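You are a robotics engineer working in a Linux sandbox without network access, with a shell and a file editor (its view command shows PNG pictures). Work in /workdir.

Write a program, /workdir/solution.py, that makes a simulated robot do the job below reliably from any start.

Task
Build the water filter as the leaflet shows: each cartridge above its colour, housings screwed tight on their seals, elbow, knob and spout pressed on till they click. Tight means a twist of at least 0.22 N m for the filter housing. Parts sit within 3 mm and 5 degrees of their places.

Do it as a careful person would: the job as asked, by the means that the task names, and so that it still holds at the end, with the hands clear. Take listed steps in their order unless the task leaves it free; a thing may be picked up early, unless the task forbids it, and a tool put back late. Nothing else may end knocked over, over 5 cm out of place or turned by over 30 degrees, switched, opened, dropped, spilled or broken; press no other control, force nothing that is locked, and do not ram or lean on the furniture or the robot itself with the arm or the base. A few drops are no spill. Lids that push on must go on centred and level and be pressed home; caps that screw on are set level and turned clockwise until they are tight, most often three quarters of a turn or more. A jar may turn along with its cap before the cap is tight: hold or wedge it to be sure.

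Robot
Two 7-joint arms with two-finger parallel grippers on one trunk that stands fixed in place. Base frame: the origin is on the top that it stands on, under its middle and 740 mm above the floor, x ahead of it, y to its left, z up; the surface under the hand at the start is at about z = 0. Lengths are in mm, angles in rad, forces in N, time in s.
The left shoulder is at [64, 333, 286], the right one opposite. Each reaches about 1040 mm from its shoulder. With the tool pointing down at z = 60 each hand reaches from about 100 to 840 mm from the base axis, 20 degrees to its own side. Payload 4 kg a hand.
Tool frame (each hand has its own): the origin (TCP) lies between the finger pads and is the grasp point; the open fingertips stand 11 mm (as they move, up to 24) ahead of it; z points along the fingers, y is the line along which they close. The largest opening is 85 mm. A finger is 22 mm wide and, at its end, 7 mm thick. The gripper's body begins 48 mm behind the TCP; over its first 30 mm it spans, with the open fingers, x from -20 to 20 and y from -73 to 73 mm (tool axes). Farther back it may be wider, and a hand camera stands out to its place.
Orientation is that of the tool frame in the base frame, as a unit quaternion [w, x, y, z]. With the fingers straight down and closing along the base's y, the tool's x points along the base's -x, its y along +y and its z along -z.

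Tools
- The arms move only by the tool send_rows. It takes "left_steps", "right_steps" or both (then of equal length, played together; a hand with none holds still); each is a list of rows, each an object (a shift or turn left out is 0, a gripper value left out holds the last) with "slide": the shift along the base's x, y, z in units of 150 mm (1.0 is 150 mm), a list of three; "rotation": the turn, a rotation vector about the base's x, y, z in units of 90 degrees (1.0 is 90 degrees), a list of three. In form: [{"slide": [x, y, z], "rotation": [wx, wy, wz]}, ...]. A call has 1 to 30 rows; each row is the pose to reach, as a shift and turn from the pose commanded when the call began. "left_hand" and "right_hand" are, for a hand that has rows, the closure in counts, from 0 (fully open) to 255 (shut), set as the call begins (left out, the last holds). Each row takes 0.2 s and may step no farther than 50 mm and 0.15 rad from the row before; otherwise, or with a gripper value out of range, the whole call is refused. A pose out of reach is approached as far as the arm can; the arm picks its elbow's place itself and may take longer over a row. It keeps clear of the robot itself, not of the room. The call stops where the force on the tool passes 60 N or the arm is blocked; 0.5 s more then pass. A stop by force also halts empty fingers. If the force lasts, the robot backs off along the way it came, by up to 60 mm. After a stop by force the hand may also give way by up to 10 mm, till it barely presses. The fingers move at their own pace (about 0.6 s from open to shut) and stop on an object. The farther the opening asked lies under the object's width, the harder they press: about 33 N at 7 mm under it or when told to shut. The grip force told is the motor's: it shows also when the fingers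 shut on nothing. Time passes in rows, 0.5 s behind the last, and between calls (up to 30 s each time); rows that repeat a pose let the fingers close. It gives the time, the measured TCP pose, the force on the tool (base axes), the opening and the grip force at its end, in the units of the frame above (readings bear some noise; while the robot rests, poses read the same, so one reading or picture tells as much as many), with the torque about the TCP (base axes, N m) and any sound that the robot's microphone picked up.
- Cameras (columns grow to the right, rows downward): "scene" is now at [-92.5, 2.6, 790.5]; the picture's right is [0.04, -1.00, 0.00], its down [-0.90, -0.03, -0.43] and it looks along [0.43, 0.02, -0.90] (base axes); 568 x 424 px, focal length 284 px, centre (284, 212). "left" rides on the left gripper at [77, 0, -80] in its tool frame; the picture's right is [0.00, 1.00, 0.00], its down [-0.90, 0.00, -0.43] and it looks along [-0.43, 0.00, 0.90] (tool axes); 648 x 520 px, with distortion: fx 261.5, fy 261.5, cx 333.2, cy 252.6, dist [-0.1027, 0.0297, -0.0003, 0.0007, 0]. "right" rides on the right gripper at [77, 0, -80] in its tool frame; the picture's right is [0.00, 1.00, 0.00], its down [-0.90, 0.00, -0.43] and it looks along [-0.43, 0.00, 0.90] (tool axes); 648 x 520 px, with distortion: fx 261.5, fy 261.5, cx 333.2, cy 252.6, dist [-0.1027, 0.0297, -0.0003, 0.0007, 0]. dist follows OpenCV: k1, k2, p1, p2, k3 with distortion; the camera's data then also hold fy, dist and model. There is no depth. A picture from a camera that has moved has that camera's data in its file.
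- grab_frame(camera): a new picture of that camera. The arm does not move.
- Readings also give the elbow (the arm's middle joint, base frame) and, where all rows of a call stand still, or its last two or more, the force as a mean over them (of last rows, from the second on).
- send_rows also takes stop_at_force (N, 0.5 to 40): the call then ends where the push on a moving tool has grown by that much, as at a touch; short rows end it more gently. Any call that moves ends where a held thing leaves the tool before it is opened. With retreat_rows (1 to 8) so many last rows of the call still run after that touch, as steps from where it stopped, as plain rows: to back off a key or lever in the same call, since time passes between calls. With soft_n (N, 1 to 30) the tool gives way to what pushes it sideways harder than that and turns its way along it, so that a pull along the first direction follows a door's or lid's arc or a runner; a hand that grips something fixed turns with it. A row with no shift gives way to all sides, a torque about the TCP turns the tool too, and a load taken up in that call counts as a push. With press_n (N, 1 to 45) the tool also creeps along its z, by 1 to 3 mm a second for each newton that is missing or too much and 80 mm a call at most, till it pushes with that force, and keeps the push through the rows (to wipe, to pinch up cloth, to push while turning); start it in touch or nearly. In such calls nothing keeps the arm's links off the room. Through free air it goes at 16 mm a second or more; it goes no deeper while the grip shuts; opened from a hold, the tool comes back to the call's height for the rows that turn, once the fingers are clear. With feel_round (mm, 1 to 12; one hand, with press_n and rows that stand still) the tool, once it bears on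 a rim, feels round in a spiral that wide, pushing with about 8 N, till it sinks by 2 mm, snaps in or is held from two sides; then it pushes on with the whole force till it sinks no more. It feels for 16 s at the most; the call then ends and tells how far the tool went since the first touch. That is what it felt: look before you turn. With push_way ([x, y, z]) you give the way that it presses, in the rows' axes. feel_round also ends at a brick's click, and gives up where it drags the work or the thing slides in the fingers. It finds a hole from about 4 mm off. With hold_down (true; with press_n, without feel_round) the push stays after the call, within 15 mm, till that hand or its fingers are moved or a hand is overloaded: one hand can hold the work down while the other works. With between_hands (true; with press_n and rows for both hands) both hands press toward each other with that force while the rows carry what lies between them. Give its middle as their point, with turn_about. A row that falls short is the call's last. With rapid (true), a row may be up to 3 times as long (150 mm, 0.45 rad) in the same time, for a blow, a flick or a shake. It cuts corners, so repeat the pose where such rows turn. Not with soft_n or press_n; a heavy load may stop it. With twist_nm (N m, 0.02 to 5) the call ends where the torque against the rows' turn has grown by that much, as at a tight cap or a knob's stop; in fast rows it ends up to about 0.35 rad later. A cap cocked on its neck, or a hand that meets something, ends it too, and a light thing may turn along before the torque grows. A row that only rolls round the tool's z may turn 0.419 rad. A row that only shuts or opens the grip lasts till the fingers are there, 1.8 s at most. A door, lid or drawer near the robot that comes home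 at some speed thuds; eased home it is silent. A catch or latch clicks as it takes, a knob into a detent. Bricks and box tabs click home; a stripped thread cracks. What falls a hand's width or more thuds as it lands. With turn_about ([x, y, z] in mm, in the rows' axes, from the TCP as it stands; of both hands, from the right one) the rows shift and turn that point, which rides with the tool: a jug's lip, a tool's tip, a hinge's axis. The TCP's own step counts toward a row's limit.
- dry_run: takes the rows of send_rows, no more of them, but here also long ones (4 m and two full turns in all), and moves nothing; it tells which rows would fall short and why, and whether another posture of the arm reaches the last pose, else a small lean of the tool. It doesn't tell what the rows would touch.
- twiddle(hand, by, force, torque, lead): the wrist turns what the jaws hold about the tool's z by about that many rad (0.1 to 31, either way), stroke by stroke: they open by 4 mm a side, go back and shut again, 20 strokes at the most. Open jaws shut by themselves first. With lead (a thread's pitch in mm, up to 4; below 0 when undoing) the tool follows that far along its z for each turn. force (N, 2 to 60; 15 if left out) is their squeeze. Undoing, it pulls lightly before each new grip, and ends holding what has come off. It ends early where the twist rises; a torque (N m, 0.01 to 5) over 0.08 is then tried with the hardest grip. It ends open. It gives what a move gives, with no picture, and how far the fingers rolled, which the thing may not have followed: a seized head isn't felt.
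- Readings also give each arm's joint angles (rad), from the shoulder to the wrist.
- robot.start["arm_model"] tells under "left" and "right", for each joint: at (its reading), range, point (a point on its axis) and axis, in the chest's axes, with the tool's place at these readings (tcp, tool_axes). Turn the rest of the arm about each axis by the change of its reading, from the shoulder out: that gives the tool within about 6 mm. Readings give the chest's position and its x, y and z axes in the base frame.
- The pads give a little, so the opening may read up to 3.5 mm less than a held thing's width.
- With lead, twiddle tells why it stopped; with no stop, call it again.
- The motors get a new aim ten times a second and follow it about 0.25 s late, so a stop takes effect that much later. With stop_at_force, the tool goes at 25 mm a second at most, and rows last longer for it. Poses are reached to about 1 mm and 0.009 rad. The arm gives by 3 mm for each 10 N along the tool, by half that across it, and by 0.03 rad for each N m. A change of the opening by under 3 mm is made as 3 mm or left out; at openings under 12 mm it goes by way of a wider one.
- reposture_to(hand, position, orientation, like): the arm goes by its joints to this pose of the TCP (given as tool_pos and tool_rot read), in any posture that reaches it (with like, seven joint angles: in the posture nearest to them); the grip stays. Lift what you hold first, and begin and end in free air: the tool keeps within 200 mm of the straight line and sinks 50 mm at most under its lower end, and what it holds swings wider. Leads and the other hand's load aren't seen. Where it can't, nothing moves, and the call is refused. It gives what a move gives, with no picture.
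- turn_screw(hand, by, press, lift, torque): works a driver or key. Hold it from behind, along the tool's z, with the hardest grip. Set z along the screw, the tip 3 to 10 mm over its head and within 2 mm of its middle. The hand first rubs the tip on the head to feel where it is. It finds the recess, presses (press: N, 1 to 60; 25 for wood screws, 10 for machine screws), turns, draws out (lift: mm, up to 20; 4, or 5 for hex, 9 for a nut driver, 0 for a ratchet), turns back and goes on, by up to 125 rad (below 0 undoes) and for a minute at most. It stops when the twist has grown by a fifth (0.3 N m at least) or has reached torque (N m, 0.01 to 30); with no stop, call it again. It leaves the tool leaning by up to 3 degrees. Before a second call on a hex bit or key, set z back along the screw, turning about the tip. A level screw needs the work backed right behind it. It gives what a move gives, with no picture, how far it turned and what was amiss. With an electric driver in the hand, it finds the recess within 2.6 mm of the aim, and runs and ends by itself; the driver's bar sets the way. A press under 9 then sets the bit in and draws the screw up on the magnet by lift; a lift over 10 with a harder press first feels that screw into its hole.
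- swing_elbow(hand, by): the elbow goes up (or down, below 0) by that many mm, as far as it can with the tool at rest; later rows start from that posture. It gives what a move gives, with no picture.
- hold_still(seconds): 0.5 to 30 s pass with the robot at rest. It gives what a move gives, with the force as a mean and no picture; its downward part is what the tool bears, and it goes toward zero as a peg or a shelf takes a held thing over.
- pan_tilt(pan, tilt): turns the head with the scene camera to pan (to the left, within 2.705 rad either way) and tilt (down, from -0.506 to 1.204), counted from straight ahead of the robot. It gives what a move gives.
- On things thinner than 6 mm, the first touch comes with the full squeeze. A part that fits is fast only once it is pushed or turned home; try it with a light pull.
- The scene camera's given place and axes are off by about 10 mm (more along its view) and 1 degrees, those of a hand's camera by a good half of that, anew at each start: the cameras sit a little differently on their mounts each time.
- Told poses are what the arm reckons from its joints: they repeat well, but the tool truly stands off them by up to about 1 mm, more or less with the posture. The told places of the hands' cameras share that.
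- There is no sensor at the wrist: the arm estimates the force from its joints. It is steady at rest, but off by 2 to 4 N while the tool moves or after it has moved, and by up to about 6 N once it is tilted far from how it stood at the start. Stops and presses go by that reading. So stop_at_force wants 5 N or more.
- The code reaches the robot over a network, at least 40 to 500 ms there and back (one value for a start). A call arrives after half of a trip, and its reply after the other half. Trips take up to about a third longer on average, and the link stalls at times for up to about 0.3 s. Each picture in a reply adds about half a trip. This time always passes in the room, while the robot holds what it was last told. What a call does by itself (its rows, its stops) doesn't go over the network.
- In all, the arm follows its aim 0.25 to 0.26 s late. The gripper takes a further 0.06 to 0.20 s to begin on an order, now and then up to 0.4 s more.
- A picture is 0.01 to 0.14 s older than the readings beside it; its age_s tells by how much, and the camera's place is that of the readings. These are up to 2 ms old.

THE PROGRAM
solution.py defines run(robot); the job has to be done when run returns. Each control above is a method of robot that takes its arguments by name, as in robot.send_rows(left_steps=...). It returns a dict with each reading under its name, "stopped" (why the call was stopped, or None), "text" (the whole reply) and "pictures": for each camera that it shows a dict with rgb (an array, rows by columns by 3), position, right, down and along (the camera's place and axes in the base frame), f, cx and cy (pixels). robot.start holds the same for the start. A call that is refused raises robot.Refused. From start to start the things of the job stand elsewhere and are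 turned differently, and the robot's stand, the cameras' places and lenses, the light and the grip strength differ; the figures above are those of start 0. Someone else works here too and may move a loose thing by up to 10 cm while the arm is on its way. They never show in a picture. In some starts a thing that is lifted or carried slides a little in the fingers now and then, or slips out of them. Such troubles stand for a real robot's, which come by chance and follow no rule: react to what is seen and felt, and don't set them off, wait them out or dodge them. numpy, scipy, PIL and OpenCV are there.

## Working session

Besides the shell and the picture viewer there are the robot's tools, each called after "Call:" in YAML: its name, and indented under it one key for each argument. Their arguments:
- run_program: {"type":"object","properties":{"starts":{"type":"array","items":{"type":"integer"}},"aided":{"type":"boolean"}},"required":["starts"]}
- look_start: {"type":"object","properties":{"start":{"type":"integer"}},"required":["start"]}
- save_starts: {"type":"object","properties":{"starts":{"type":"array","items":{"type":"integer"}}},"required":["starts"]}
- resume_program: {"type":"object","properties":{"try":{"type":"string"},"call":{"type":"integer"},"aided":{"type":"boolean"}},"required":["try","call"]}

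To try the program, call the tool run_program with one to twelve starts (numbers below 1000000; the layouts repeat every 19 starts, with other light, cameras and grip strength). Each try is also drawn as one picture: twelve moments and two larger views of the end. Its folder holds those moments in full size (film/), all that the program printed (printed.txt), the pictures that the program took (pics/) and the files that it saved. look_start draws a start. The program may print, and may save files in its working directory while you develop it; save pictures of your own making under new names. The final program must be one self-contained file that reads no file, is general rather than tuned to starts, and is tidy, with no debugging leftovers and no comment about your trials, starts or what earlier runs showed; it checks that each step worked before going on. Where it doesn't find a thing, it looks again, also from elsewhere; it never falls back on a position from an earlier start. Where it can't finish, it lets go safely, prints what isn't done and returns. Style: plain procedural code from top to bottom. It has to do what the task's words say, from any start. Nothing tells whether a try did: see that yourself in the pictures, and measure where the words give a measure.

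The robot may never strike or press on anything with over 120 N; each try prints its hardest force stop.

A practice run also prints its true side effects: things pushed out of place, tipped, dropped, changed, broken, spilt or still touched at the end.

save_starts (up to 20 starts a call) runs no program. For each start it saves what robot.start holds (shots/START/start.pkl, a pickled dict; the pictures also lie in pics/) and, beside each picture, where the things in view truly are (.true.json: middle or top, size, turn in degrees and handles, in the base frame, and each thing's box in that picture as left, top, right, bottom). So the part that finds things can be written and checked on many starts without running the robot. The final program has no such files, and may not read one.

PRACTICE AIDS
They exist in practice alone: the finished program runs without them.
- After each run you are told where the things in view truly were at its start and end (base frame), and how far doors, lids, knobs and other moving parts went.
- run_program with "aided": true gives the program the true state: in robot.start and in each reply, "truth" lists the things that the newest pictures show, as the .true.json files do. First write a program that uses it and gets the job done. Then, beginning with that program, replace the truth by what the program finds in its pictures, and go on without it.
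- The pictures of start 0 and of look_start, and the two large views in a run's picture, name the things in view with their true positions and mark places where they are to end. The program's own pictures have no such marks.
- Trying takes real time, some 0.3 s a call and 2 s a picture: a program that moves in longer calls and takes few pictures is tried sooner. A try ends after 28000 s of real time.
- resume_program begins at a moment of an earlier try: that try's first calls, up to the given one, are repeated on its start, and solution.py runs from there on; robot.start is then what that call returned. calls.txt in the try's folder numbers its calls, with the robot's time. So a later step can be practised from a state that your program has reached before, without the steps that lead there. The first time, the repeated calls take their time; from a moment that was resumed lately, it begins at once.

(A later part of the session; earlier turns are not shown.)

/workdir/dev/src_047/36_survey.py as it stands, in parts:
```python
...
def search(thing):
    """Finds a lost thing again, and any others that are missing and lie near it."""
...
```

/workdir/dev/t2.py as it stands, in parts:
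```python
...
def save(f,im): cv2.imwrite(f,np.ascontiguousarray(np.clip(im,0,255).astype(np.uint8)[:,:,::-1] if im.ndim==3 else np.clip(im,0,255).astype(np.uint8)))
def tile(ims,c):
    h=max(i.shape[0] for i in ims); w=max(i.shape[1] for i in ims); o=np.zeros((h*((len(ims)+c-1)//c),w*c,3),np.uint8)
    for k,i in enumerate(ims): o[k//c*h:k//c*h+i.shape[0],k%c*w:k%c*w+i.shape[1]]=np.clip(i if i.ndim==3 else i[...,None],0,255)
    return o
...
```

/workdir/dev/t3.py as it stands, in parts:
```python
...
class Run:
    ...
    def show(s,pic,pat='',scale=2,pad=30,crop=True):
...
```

```bash
cd /workdir/runs; awk '/move knob/{f=1} f' 048_start14/dbg.txt | head -50 | cut -c1-230; grep "filter base" 048_start14/dbg.txt | cut -c1-170 | awk 'NR%3==0'
```

```text
 548 p548  941.8 move knob right (0, 0, 0, 0) open 50.0 last True cost 1.8
 562 p562  961.7 confirm knob 0.98 at 331.4,-84.5,11.5 tilt 0.0 yaw 3.1 | err -0.6,-2.5,-0.5 true tilt 0 yaw -156.0
 564 p564  963.5 confirm knob 0.89 at 331.2,-84.2,11.5 tilt 0.0 yaw -4.9 | err -0.8,-2.2,-0.5 true tilt 0 yaw -156.0
 566 p564  966.4   send_rows right {'right_hand': 255} p [331.3, -84.1, 30.8] F [1.2, 0.1, 1.0] w 26.8   
 567 p567  966.4 confirm knob 1.00 at 331.3,-84.5,11.7 tilt 0.1 yaw -5.1 | err -0.7,-2.5,-0.3 true tilt 0 yaw -156.0
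 567 p567  966.4 looks knob 0.00 at 331.3,-84.0,12.5 tilt 1.6 yaw -5.1 | err -0.7,-2.0,0.5 true tilt 0 yaw -156.0
 569 p569  968.6 held 0 prior knob 1.00 at 331.2,-84.7,61.7 tilt 0.2 yaw -5.1 | err -0.8,-1.7,-0.3 true tilt 0 yaw -156.0
 573 p573  973.4 held 0 prior knob 0.95 at 338.1,117.2,85.1 tilt 0.3 yaw -30.2 | err -0.9,-1.8,0.1 true tilt 0 yaw 179.0
 573 p573  973.4 confirm filter base 0.55 at 361.4,258.0,25.0 tilt 0.0 yaw -0.3 | err -0.6,-2.0,0.0 true tilt 0 yaw -91.0
 576 p576  975.6 held 0 prior knob 0.94 at 336.0,115.1,70.2 tilt 0.3 yaw -30.2 | err -1.0,-1.9,0.2 true tilt 0 yaw 179.0
 576 p576  975.6 confirm filter base 0.52 at 361.3,252.1,25.0 tilt 0.0 yaw -0.2 | err -0.7,-7.9,0.0 true tilt 0 yaw -91.0
 579 p576  980.3   send_rows right {'stop_at_force': 8} p [337.5, 109.8, 80.5] F [0.2, -0.9, 0.9] w 26.8  stopped in row 8 (right hand): the force on the tool changed by as much as was asked; the commanded pose now l 
 580 p576  986.4   send_rows right {'press_n': 10, 'feel_round': 5} p [335.5, 114.8, 69.5] F [-0.1, -0.9, 2.7] w 26.4  stopped in row 8 (right hand): it sank and bears again, or is held from two sides; the commanded pose is now t 
 581 p576  988.6   send_rows right {'press_n': 16} p [335.7, 115.5, 69.5] F [-3.0, -5.0, 15.9] w 26.4   
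 582 p576  990.7   send_rows right {'press_n': 22} p [335.0, 115.2, 68.2] F [-4.4, -7.2, 23.1] w 26.4 snap  
 585 p585  993.9 confirm filter base 0.60 at 361.4,252.3,25.0 tilt 0.0 yaw -0.2 | err -0.6,-7.7,0.0 true tilt 0 yaw -91.0
 585 p585  993.9 seated knob 1.00 at 335.0,113.5,47.9 tilt 0.3 yaw -30.5 | err -1.0,-3.5,-2.1 true tilt 0 yaw 179.0
 609 p609 1025.1 seated knob 0.98 at 335.6,115.3,50.5 tilt 0.6 yaw -30.0 | err -0.4,-1.7,0.5 true tilt 0 yaw 179.0
 609 p609 1025.1 SETBACK the knob is not seen in its place
 635 p635 1059.0 confirm filter base 0.87 at 361.3,258.1,25.0 tilt 0.0 yaw -0.6 | err -0.7,-1.9,0.0 true tilt 0 yaw -91.0
 635 p635 1059.0 confirm seal board 0.82 at 248.0,254.8,12.0 tilt 0.0 yaw 0.7 | err -0.0,-2.2,0.0 true tilt 0 yaw -89.0
 635 p635 1059.0 confirm elbow 0.95 at 159.6,252.2,8.6 tilt 90.7 yaw 152.9 | err -1.4,-0.8,0.6 true tilt 90 yaw 153.0
 635 p635 1059.0 confirm spout 0.81 at 139.8,96.4,11.0 tilt 93.2 yaw 153.8 | err -0.2,-1.6,2.0 true tilt 94 yaw 75.0
 635 p635 1059.0   guess 0.93 True knob 0.99 at 335.5,115.4,49.0 tilt 179.1 yaw 178.8 | err -0.5,-1.6,-1.0 true tilt 0 yaw 179.0
 635 p635 1059.0   guess 0.91 True knob 0.80 at 334.3,115.2,49.6 tilt 169.1 yaw 4.1 | err -1.7,-1.8,-0.4 true tilt 0 yaw 179.0
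 635 p635 1059.0   guess 0.91 True knob 0.99 at 335.5,115.4,50.3 tilt 0.9 yaw -0.9 | err -0.5,-1.6,0.3 true tilt 0 yaw 179.0
 635 p635 1059.0   guess 0.91 True knob 0.98 at 335.5,115.5,49.0 tilt 179.1 yaw -74.8 | err -0.5,-1.5,-1.0 true tilt 0 yaw 179.0
 635 p635 1059.0   guess 0.90 True knob 0.99 at 335.5,115.5,50.2 tilt 0.3 yaw -90.7 | err -0.5,-1.5,0.2 true tilt 0 yaw 179.0
 635 p635 1059.0   guess 0.88 True knob 0.67 at 334.3,118.0,52.4 tilt 36.3 yaw -71.7 | err -1.7,1.0,2.4 true tilt 0 yaw 179.0
 635 p635 1059.0   guess 0.88 True knob 0.55 at 335.1,115.4,51.6 tilt 100.0 yaw -155.0 | err -0.9,-1.6,1.6 true tilt 0 yaw 179.0
 635 p635 1059.0   guess 0.85 True knob 0.56 at 336.4,113.7,54.0 tilt 116.3 yaw -47.4 | err 0.4,-3.3,4.0 true tilt 0 yaw 179.0
 635 p635 1059.0   guess 0.85 True knob 0.51 at 335.5,115.4,55.4 tilt 83.8 yaw -29.0 | err -0.5,-1.6,5.4 true tilt 0 yaw 179.0
 635 p635 1059.0   guess 0.84 True knob 0.56 at 336.6,113.8,52.5 tilt 69.2 yaw -38.1 | err 0.6,-3.2,2.5 true tilt 0 yaw 179.0
 635 p635 1059.0 refound knob 1.00 at 335.5,115.4,49.0 tilt 179.1 yaw 178.8 | err -0.5,-1.6,-1.0 true tilt 0 yaw 179.0
 635 p635 1059.0 SETBACK no grip found for the knob
 635 p635 1059.0 SETBACK no grip found for the knob
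 635 p635 1059.0 SETBACK no grip found for the knob
 635 p635 1059.0 SETBACK no grip found for the knob
 635 p635 1059.0 SETBACK no grip found for the knob
 635 p635 1059.0 SETBACK no grip found for the knob
 635 p635 1059.0 SETBACK no grip found for the knob
 635 p635 1059.0 SETBACK no grip found for the knob
 127 p127  198.3 confirm filter base 0.87 at 364.8,260.2,25.0 tilt 0.0 yaw -0.1 | err -0.2,0.2,-0.0 true tilt 0 yaw -90.0
 140 p140  214.8 confirm filter base 0.89 at 364.9,260.1,25.0 tilt 0.0 yaw -0.1 | err -0.1,0.1,-0.0 true tilt 0 yaw -90.0
 166 p166  249.8 confirm filter base 0.91 at 365.0,260.2,25.0 tilt 0.0 yaw -0.0 | err 0.0,0.2,0.0 true tilt 0 yaw -90.0
 183 p183  269.9 confirm filter base 0.67 at 365.4,259.9,25.0 tilt 0.0 yaw -0.2 | err 0.4,-0.1,0.0 true tilt 0 yaw -90.0
 209 p209  305.2 confirm filter base 0.90 at 365.0,260.2,25.0 tilt 0.0 yaw -0.1 | err 0.0,0.2,0.0 true tilt 0 yaw -90.0
 237 p237  345.2 confirm filter base 0.93 at 365.1,260.1,25.0 tilt 0.0 yaw -0.1 | err 0.1,0.1,0.0 true tilt 0 yaw -90.0
 263 p263  381.8 confirm filter base 0.92 at 365.2,259.9,25.0 tilt 0.0 yaw -0.1 | err 0.2,-0.1,0.0 true tilt 0 yaw -90.0
 339 p339  488.7 confirm filter base 0.94 at 365.0,260.2,25.0 tilt 0.0 yaw -0.1 | err 0.0,0.2,0.0 true tilt 0 yaw -90.0
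 424 p424  664.4 confirm filter base 0.96 at 364.3,260.3,25.0 tilt 0.0 yaw 0.2 | err 0.3,0.3,0.0 true tilt 0 yaw -90.0
 534 p534  865.0 confirm filter base 0.96 at 364.2,259.8,25.0 tilt 0.0 yaw -0.1 | err 0.2,-0.2,0.0 true tilt 0 yaw -90.0
 573 p573  973.4 confirm filter base 0.55 at 361.4,258.0,25.0 tilt 0.0 yaw -0.3 | err -0.6,-2.0,0.0 true tilt 0 yaw -91.0
 635 p635 1059.0 confirm filter base 0.87 at 361.3,258.1,25.0 tilt 0.0 yaw -0.6 | err -0.7,-1.9,0.0 true tilt 0 yaw -91.0
```

```bash
cd /workdir/runs; awk '/move elbow/{f=1} f' 048_start12/dbg.txt | head -40 | cut -c1-230; echo; awk '/move spout/{f=1} f' 048_start16/dbg.txt | cut -c1-230
```

```text
 790 p790 1430.9 move elbow left (2, 90, 0, 270) open 58.5 last False cost 22.3
 804 p804 1461.4 confirm elbow 0.83 at 473.2,513.6,9.2 tilt 90.7 yaw 41.1 | err 0.2,-0.4,1.2 true tilt 90 yaw 41.0
 806 p806 1463.6 confirm elbow 0.81 at 473.0,513.9,9.5 tilt 90.4 yaw 40.9 | err -0.0,-0.1,1.5 true tilt 90 yaw 41.0
 808 p806 1467.6   send_rows left {'left_hand': 255} p [481.2, 505.8, 26.0] F [-1.5, 0.4, 0.8] w 34.7   
 809 p809 1467.6 confirm elbow 0.56 at 473.6,513.9,9.5 tilt 89.6 yaw 41.2 | err 0.6,-0.1,-0.5 true tilt 90 yaw -138.0
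 809 p809 1467.6 looks elbow 0.00 at 472.4,515.3,12.3 tilt 91.4 yaw 41.0 | err -0.6,1.3,2.3 true tilt 90 yaw -138.0
 811 p811 1471.0 held 0 prior elbow 0.81 at 474.0,513.8,58.5 tilt 89.6 yaw 41.2 | err 1.0,-0.2,-0.5 true tilt 90 yaw -138.0
 823 p823 1490.0 held 1 prior elbow 0.39 at 189.9,-24.9,43.2 tilt 90.1 yaw 89.8 | err 1.9,1.1,-3.8 true tilt 81 yaw 177.0
 823 p823 1490.0 SLID elbow 0.95 at 189.6,-25.1,47.3 tilt 82.6 yaw 89.8 | err 1.6,0.9,0.3 true tilt 81 yaw 177.0
 826 p826 1493.2 held 0 prior elbow 0.85 at 189.0,-26.0,17.0 tilt 90.0 yaw 90.3 | err 2.0,0.0,-0.0 true tilt 88 yaw 168.0
 829 p826 1496.8   send_rows left {'stop_at_force': 8} p [202.9, -25.0, 24.7] F [-1.9, 1.2, 2.6] w 34.5  stopped in row 4 (left hand): the force on the tool changed by as much as was asked; the commanded pose now li 
 830 p826 1499.1   send_rows left {'press_n': 6} p [203.0, -25.0, 24.6] F [-2.1, 2.3, 7.1] w 34.5   
 831 p831 1499.1 held 0 prior elbow 0.85 at 190.1,-24.8,13.8 tilt 89.7 yaw 89.8 | err 2.1,0.2,-0.2 true tilt 88 yaw 165.0
 831 p831 1499.1 SETBACK the elbow does not go down into its place
 833 p833 1501.2 held 0 prior elbow 0.96 at 189.9,-24.7,47.4 tilt 89.8 yaw 89.9 | err 1.9,0.3,0.4 true tilt 88 yaw 169.0
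 833 p833 1501.2 SETBACK the elbow cannot be put down as it is held
 835 p835 1503.4 held 0 prior elbow 0.96 at 190.1,-25.2,82.4 tilt 90.1 yaw 89.9 | err 2.1,-0.2,0.4 true tilt 88 yaw -180.0
 835 p835 1503.4 SETBACK the elbow cannot be put down as it is held
 837 p837 1505.5 held 0 prior elbow 0.97 at 190.5,-24.4,117.9 tilt 90.1 yaw 89.9 | err 2.5,0.6,0.9 true tilt 88 yaw 179.0
 837 p837 1505.5 SETBACK the elbow cannot be put down as it is held
 839 p839 1507.6 held 0 prior elbow 0.96 at 189.5,-24.7,152.5 tilt 90.1 yaw 89.9 | err 1.5,0.3,0.5 true tilt 88 yaw 180.0
 839 p839 1507.6 SETBACK the elbow cannot be put down as it is held
 841 p841 1509.7 held 0 prior elbow 0.96 at 189.6,-24.6,187.8 tilt 90.1 yaw 89.9 | err 1.6,0.4,-0.2 true tilt 88 yaw 179.0
 841 p841 1509.7 SETBACK the elbow cannot be put down as it is held
 843 p843 1511.9 held 0 prior elbow 0.98 at 189.4,-24.7,222.4 tilt 90.1 yaw 89.9 | err 1.4,0.3,0.4 true tilt 88 yaw 179.0
 843 p843 1511.9 SETBACK the elbow cannot be put down as it is held
 845 p845 1514.0 held 0 prior elbow 0.98 at 190.1,-24.2,257.2 tilt 90.1 yaw 89.9 | err 2.1,0.8,0.2 true tilt 88 yaw -180.0
 845 p845 1514.0 SETBACK the elbow cannot be put down as it is held
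 846 p846 1514.0 held 0 prior elbow 0.98 at 190.1,-24.2,257.2 tilt 90.1 yaw 89.9 | err 2.1,0.8,0.2 true tilt 88 yaw -180.0
 846 p846 1514.0 SETBACK the elbow cannot be put down as it is held
 847 p847 1514.0 held 0 prior elbow 0.97 at 190.1,-24.2,257.2 tilt 90.1 yaw 89.9 | err 2.1,0.8,0.2 true tilt 88 yaw -180.0
 848 p847 1526.3   send_rows left {'stop_at_force': 8} p [203.1, -25.0, 24.8] F [-0.9, 0.7, 1.2] w 34.0  stopped in row 29 (left hand): the force on the tool changed by as much as was asked; the commanded pose now l 

1093 p1093 1753.2 move spout left (0, 90, 180, 270) open 46.0 last False cost 13.3
1103 p1103 1770.5 confirm spout 0.63 at 368.1,27.9,9.4 tilt 95.5 yaw 44.0 | err 1.1,-0.1,0.4 true tilt 94 yaw -35.0
1105 p1105 1772.3 confirm spout 0.74 at 368.3,27.8,8.7 tilt 96.3 yaw 44.4 | err 1.3,-0.2,-0.3 true tilt 94 yaw -35.0
1107 p1105 1775.9   send_rows left {'left_hand': 255} p [328.7, 37.7, 30.2] F [0.4, -1.2, -1.7] w 22.8   
1108 p1108 1775.9 confirm spout 0.67 at 369.4,27.3,8.6 tilt 96.4 yaw 45.0 | err 2.4,-0.7,-0.4 true tilt 94 yaw -30.0
1108 p1108 1775.9 looks spout 0.00 at 369.3,27.5,8.8 tilt 95.2 yaw 44.9 | err 2.3,-0.5,-0.2 true tilt 94 yaw -30.0
1110 p1110 1778.4 held 27 prior spout 0.63 at 369.3,27.5,59.0 tilt 96.4 yaw 45.0 | err 2.3,-0.5,-0.0 true tilt 94 yaw -30.0
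1115 p1115 1788.4 held 4 prior spout 0.47 at 357.7,130.1,44.3 tilt 94.3 yaw 135.0 | err 0.7,2.1,0.3 true tilt 92 yaw -17.0
1115 p1115 1788.4 SLID spout 0.75 at 357.8,129.0,47.2 tilt 92.5 yaw 134.4 | err 0.8,1.0,3.2 true tilt 92 yaw -17.0
1118 p1118 1791.1 held 1 prior spout 0.67 at 357.4,130.1,17.1 tilt 94.2 yaw 135.3 | err 1.4,1.1,3.1 true tilt 94 yaw 61.0
1121 p1118 1794.4   send_rows left {'stop_at_force': 8} p [348.0, 89.8, 30.2] F [0.3, 0.7, -0.4] w 22.8  stopped in row 3 (left hand): the force on the tool changed by as much as was asked; the commanded pose now li 
1124 p1124 1797.0 confirm spout 0.75 at 358.0,130.3,10.2 tilt 93.3 yaw 134.5 | err 1.0,1.3,1.2 true tilt 94 yaw 56.0
1124 p1124 1797.0 move spout left (0, 45, 180, 270) open 46.0 last True cost 4.5
1131 p1131 1805.7 confirm spout 0.72 at 359.9,131.8,10.9 tilt 94.5 yaw 134.2 | err 2.9,2.8,1.9 true tilt 94 yaw 56.0
1133 p1133 1807.5 confirm spout 0.71 at 359.7,131.5,10.9 tilt 94.9 yaw 134.2 | err 2.7,2.5,1.9 true tilt 94 yaw 56.0
1135 p1133 1810.5   send_rows left {'left_hand': 255} p [358.0, 98.1, 28.5] F [1.8, 0.3, -1.9] w 22.8   
1136 p1136 1810.5 confirm spout 0.57 at 360.4,131.9,10.7 tilt 94.8 yaw 133.6 | err 2.4,2.9,1.7 true tilt 94 yaw 55.0
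1136 p1136 1810.5 looks spout 0.00 at 360.4,131.9,10.7 tilt 94.8 yaw 133.6 | err 2.4,2.9,1.7 true tilt 94 yaw 55.0
1138 p1138 1812.9 held 27 prior spout 0.51 at 359.8,131.8,60.7 tilt 94.8 yaw 133.7 | err 2.8,2.8,1.7 true tilt 94 yaw 54.0
1149 p1149 1830.7 held 27 prior spout 0.39 at 365.9,215.2,137.0 tilt 0.2 yaw -179.9 | err -0.1,-1.8,3.0 true tilt 1 yaw -91.0
1149 p1149 1830.7 confirm filter base 0.94 at 365.3,358.5,25.1 tilt 0.0 yaw 0.0 | err 0.3,-1.5,0.1 true tilt 0 yaw -90.0
1152 p1152 1835.7 held 27 prior spout 0.37 at 366.7,213.5,124.4 tilt 0.2 yaw -179.9 | err 0.7,-1.5,3.4 true tilt 1 yaw -91.0
1152 p1152 1835.7 confirm filter base 0.93 at 365.7,358.4,25.1 tilt 0.0 yaw 0.0 | err 0.7,-1.6,0.1 true tilt 0 yaw -90.0
1155 p1152 1843.9   send_rows left {'stop_at_force': 8} p [389.4, 197.8, 79.1] F [-0.2, 0.8, 0.0] w 22.8  stopped in row 13 (left hand): the force on the tool changed by as much as was asked; the commanded pose now l 
1156 p1152 1861.0   send_rows left {'press_n': 10, 'feel_round': 5} p [388.7, 198.6, 77.9] F [1.8, 2.8, 5.1] w 22.8   
1157 p1152 1863.2   send_rows left {'press_n': 16} p [389.2, 198.1, 76.4] F [1.0, 1.4, 13.3] w 22.8 snap  
1160 p1160 1866.7 confirm filter base 0.89 at 365.4,358.7,25.1 tilt 0.0 yaw 0.1 | err 0.4,-1.3,0.1 true tilt 0 yaw -90.0
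1160 p1160 1866.7 seated spout 0.45 at 367.5,213.2,102.2 tilt 1.2 yaw 179.3 | err 0.5,-4.8,1.2 true tilt 0 yaw -98.0
```

```bash
cd /workdir/dev; cat > /tmp/v1.py <<'E'
exec(open('/workdir/dev/t3.py').read())
R_=Run('048_start14')
ims=[R_.show(p,'confirm filter|held',1.4,crop=False) for p in (573,576,585)]
R_=Run('048_start15')
ims+=[R_.show(p,'confirm housing|held',1.4,crop=False) for p in (373,376,401)]
save('/tmp/a.png',tile(ims,3)[::1])
E
python /tmp/v1.py; python -c "
from PIL import Image; im=Image.open('/tmp/a.png'); print(im.size); im.resize((im.width*3//4,im.height*3//4),Image.LANCZOS).save('/tmp/a.png')"
```

```text
(2721, 1456)
```

View /tmp/a.png

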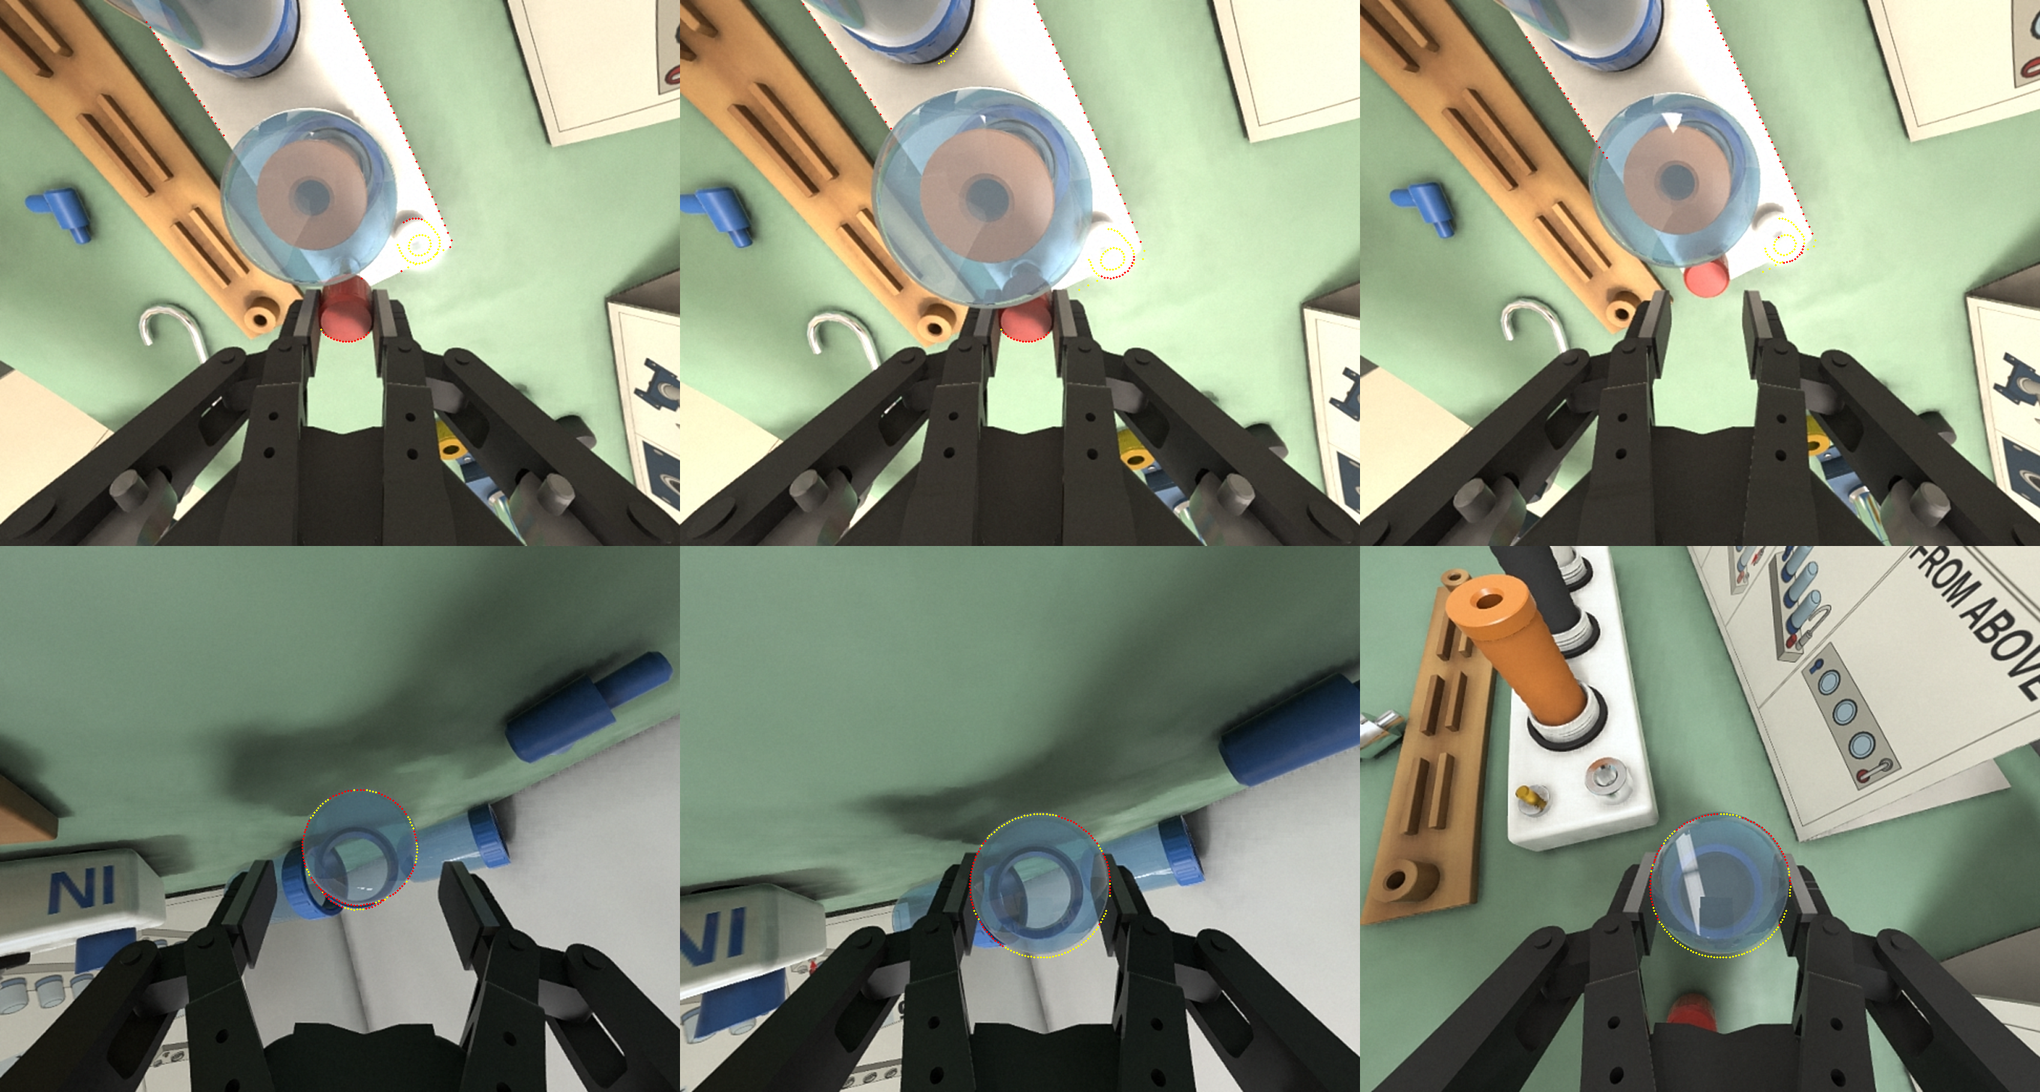

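```bash
cd /workdir/runs; cat > ../dev/s2.py <<'E'
import sys,glob,re
kind=sys.argv[1]
for pat in sys.argv[2:]:
  for d in sorted(glob.glob(pat)):
    try: L=open(d+'/dbg.txt').read().split('\n')
    except: continue
    for i,l in enumerate(L):
        if f'seated {kind}' in l and ' seated ' not in L[i-1]:
            j=max(k for k in range(i) if ' move ' in L[k])
            blk=L[j:i+1]; o=[]
            for b in blk:
                m=re.search(r'(confirm|held \d+ prior|SLID|seated) '+kind+r' ([\d.]+) .* tilt ([\d.]+) yaw (\S+) \| err (\S+) true tilt (\d+) yaw (\S+)',b)
                if m: o.append((m.group(1)[:4],m.group(2),m.group(5),m.group(6),m.group(7),m.group(4)))
                elif 'feel_round' in b: o.append(('FEEL',))
                elif 'press_n' in b: o.append(('P'+re.search(r"press_n': (\d+)",b).group(1)+'s'*('snap' in b),))
            print(d[:12],re.search(r'move \w+ (\w).* (\(.*\))',L[j]).groups(),' '.join(x[0] if len(x)==1 else f'[{x[0]} {x[1]} {x[2]} t{x[3]} y{float(x[4]):.0f}'+(f' est{float(x[5])%360-270:.0f}' if x[0]=='seat' else '')+']' for x in o[4:]))
E
python ../dev/s2.py spout '04[2-8]_start*'; echo; python ../dev/s2.py elbow '04[68]_start*'
```

```text
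042_start4 ('r', '(0, 45, 0, 270)') [held 0.70 -0.8,-0.9,2.3 t1 y-91] [held 0.72 -1.4,-0.3,2.4 t1 y-91] FEEL P16s [seat 0.75 -0.5,0.7,1.4 t0 y-91 est-93]
042_start5 ('r', '(0, 45, 180, 270)') [held 0.39 -2.6,-0.2,-1.1 t0 y-91] [held 0.42 -1.9,-0.7,-1.4 t1 y-92] FEEL P16s [seat 0.76 -0.4,-2.6,2.5 t0 y-91 est-89]
042_start7 ('r', '(0, 45, 0, 270)') [held 0.60 0.2,-0.5,0.5 t2 y-92] [SLID 0.84 1.4,3.7,0.1 t2 y-92] [held 0.83 0.9,2.7,0.9 t2 y-90] P16s [seat 0.72 -0.7,0.1,1.6 t0 y-90 est-90]
046_start14 ('r', '(0, 45, 0, 270)') [held 0.61 -0.4,-1.2,0.7 t1 y-92] [SLID 0.82 -1.0,-7.6,2.8 t1 y-92] [held 0.90 -1.3,-7.5,2.9 t1 y-92] FEEL P16 P22s [seat 0.77 -0.3,-1.5,0.3 t0 y-92 est-91]
046_start17 ('l', '(0, 45, 0, 270)') [held 0.74 1.1,-0.5,0.9 t1 y-92] [held 0.68 1.0,-0.2,-0.2 t2 y-92] [SLID 0.86 1.0,4.5,-1.1 t2 y-92] P16 P22s [seat 0.67 0.2,-1.1,1.0 t0 y-91 est-91]
046_start18 ('r', '(0, 45, 180, 270)') [SLID 0.61 1.0,-0.2,1.8 t95 y-38] [held 0.48 -0.0,-1.2,1.3 t1 y-90] [held 0.55 0.3,-1.5,2.1 t1 y-90] FEEL P16s [seat 0.78 0.5,-1.0,3.2 t0 y-86 est-90]
046_start6 ('r', '(0, 45, 180, 270)') [held 0.40 -1.3,0.4,-2.1 t2 y-90] [SLID 0.58 -1.4,-2.1,-7.7 t2 y-90] [held 0.55 -1.1,-2.8,-8.2 t3 y-87] P16s [seat 0.68 -1.4,-0.4,-1.2 t0 y-87 est-85]
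046_start8 ('r', '(0, 45, 0, 270)') [SLID 0.84 0.2,-1.5,-0.6 t94 y117] [held 0.85 0.0,-0.2,-1.4 t1 y-91] [held 0.88 0.2,0.4,-1.5 t1 y-91] P16 P22s [seat 0.60 0.4,-1.6,0.6 t0 y-91 est-92]
046_start9 ('r', '(0, 45, 0, 270)') [held 0.61 -1.7,0.9,0.4 t1 y-89] [held 0.73 -1.5,0.5,0.7 t1 y-89] FEEL P16 P22s [seat 0.72 0.3,1.0,0.8 t0 y-88 est-91]
048_start0 ('r', '(0, 45, 0, 270)') [held 0.56 0.6,-0.7,-0.9 t1 y-92] [SLID 0.71 1.5,2.9,-2.6 t1 y-92] [held 0.72 0.5,2.2,-2.9 t2 y-90] FEEL P16 P22 P28 P20s [seat 0.73 0.1,0.0,-1.6 t0 y-88 est-90]
048_start1 ('r', '(1, 50, 0, 300)') [held 0.60 -2.2,1.6,1.1 t3 y-91] [SLID 0.78 -3.3,2.1,-0.3 t3 y-91] [held 0.62 -2.9,2.3,-0.2 t3 y-91] FEEL P16s [seat 0.63 0.1,-0.8,1.7 t0 y-91 est-95]
048_start10 ('l', '(0, 45, 0, 270)') [held 0.45 1.6,-5.9,0.7 t3 y-95] [SLID 0.87 1.8,2.8,-1.1 t3 y-95] [held 0.84 1.4,3.2,-1.5 t4 y-94] P16s [seat 0.67 0.6,2.2,1.1 t0 y-94 est-92]
048_start11 ('r', '(0, 45, 0, 270)') [held 0.52 -0.4,-0.8,0.6 t1 y-93] [SLID 0.84 0.7,4.7,-0.1 t1 y-93] [held 0.90 1.1,5.3,-0.1 t4 y-92] P16s [seat 0.70 -1.5,-0.5,1.2 t0 y-92 est-93]
048_start13 ('r', '(0, 45, 0, 270)') [held 0.74 1.1,-1.3,0.5 t1 y-94] [held 0.77 1.7,-0.6,1.2 t0 y-94] P16 P22s [seat 0.74 -0.8,-1.9,-0.8 t0 y-93 est-92]
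048_start16 ('l', '(0, 45, 180, 270)') [held 0.39 -0.1,-1.8,3.0 t1 y-91] [held 0.37 0.7,-1.5,3.4 t1 y-91] FEEL P16s [seat 0.45 0.5,-4.8,1.2 t0 y-98 est-91]
048_start2 ('r', '(0, 45, 0, 270)') [held 0.50 0.4,-2.3,1.8 t1 y-90] [SLID 0.75 -1.3,-6.4,1.9 t1 y-90] [held 0.77 -1.1,-6.3,1.5 t2 y-90] FEEL P16s [seat 0.66 0.0,0.4,-0.1 t0 y-90 est-92]
048_start3 ('l', '(0, 45, 0, 270)') [held 0.58 -0.4,-0.4,2.0 t1 y-92] [held 0.62 -1.0,-1.1,1.0 t1 y-92] P16 P22s [seat 0.66 1.6,-1.2,1.1 t0 y-92 est-89]
048_start9 ('r', '(0, 45, 0, 270)') [held 0.67 -1.0,0.7,0.5 t1 y-94] [held 0.66 -1.0,0.6,1.5 t1 y-93] P16 P22s [seat 0.79 -0.9,-1.1,-0.4 t0 y-94 est-91]

046_start14 ('l', '(0, 0, 0, 270)') [held 0.82 -0.3,0.6,0.8 t1 y-93] [held 0.91 -1.3,0.6,0.9 t1 y-94] FEEL [seat 0.97 -0.6,-0.5,1.4 t0 y-93 est-92]
046_start17 ('l', '(0, 0, 0, 270)') [held 0.04 0.3,-3.5,1.0 t1 y-91] [SLID 0.85 0.4,-0.4,2.3 t1 y-91] [held 0.89 0.0,-0.6,2.1 t1 y-91] P16s [seat 0.96 0.2,0.2,1.3 t0 y-91 est-90]
046_start18 ('r', '(0, 0, 0, 270)') [held 0.90 -1.6,0.1,0.6 t0 y-90] [held 0.89 -1.0,-0.6,1.5 t0 y-90] P16 P22s [seat 0.95 -0.6,0.7,1.4 t0 y-90 est-89]
046_start6 ('r', '(0, 0, 0, 90)') [held 0.74 -0.1,-2.3,0.9 t0 y-89] [held 0.70 -0.1,-2.4,0.6 t0 y-89] FEEL P16 P22s [seat 0.81 0.3,-1.1,1.7 t0 y-89 est-90]
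046_start8 ('r', '(0, 0, 0, 270)') [held 0.89 -1.2,0.3,0.9 t0 y-91] [held 0.90 -1.2,0.4,1.0 t0 y-91] P16 P22s [seat 0.92 -0.0,0.4,1.2 t0 y-91 est-90]
046_start9 ('r', '(0, 0, 0, 90)') [SLID 0.90 1.1,-0.6,2.4 t1 y135] [held 0.73 -0.7,0.8,1.6 t1 y-88] [held 0.79 -0.7,0.7,2.2 t1 y-89] P16 P22s [seat 0.88 -1.3,0.8,1.2 t0 y-88 est-89]
048_start0 ('r', '(0, 0, 0, 90)') [held 0.83 -0.5,3.3,0.8 t0 y-90] [held 0.78 -0.1,3.3,0.4 t1 y-89] P16s [seat 0.90 -0.6,1.7,-0.1 t0 y-89 est-90]
048_start1 ('l', '(0, 0, 0, 270)') [held 0.84 -1.0,-0.7,2.1 t2 y-92] [held 0.86 -1.1,-0.7,1.8 t1 y-92] P16s [seat 0.91 -0.4,0.2,1.4 t0 y-92 est-90]
048_start10 ('l', '(0, 0, 0, 270)') [held 0.90 0.0,1.1,1.7 t0 y-91] [held 0.94 -0.6,0.7,1.3 t0 y-91] P16s [seat 0.93 0.2,1.0,1.5 t0 y-91 est-89]
048_start11 ('r', '(0, 0, 0, 90)') [held 0.75 -0.9,-0.2,1.1 t0 y-89] [held 0.79 -0.5,0.0,0.6 t0 y-89] FEEL P16 P22s [seat 0.87 -0.6,0.6,2.1 t0 y-89 est-90]
048_start13 ('r', '(0, 0, 0, 270)') [held 0.78 -1.4,0.3,2.1 t2 y-92] [held 0.91 -0.9,-0.1,2.5 t2 y-93] FEEL P16 P22s [seat 0.95 -0.4,0.6,1.3 t0 y-93 est-92]
048_start16 ('l', '(2, 30, 0, 90)') [SLID 0.87 -0.6,-0.1,1.5 t2 y-42] [held 0.39 0.2,2.3,-0.8 t0 y-90] [SLID 0.78 0.1,0.6,1.3 t0 y-90] [held 0.59 -0.5,0.3,2.0 t5 y-90] P16s [seat 0.73 -0.5,1.0,1.8 t0 y-90 est-91]
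048_start2 ('l', '(0, 0, 0, 270)') [held 0.11 -0.2,-4.7,1.2 t1 y-92] [SLID 0.88 -0.2,-1.3,2.5 t1 y-92] [held 0.96 0.3,-1.0,2.9 t1 y-92] P16s [seat 0.97 0.2,-0.4,1.3 t0 y-92 est-90]
048_start3 ('l', '(0, 0, 0, 90)') [held 0.74 -0.4,-0.0,0.5 t0 y-88] [held 0.79 -1.1,-0.9,0.6 t1 y-88] P16 P22s [seat 0.94 0.0,0.5,2.3 t0 y-88 est-88]
048_start9 ('r', '(0, 0, 0, 90)') [held 0.31 -1.1,1.7,0.5 t1 y-90] [SLID 0.75 -1.2,1.0,2.2 t1 y-90] [held 0.74 -0.6,0.4,2.1 t1 y-90] P16s [seat 0.90 -0.2,0.8,1.4 t0 y-90 est-90]
```

```bash
cd /workdir/dev; cat > /tmp/v1.py <<'E'
exec(open('/workdir/dev/t3.py').read())
ims=[]
for r in ('048_start16','048_start2','048_start10','048_start11'):
    R_=Run(r)
    nts=[n for n in R_.notes if n['kind']=='spout']
    held=[n for n in nts if n['text'].startswith('held')]
    seat=[n for n in nts if n['text'].startswith('seated')][0]
    for p,pat in ((held[-3]['pic'],'prior spout'),(held[-2]['pic'],'prior spout|SLID'),(seat['pic'],'seated')):
        im=R_.show(p,pat,2,crop=False)[100:860,330:1000]; ims.append(im); cv2.putText(im,f'{r[9:]} {p}',(5,20),0,.7,(255,255,0),2)
save('/tmp/a.png',cv2.resize(tile(ims,4),None,fx=.75,fy=.75,interpolation=cv2.INTER_AREA))
E
python /tmp/v1.py
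```

```text
(no output)
```

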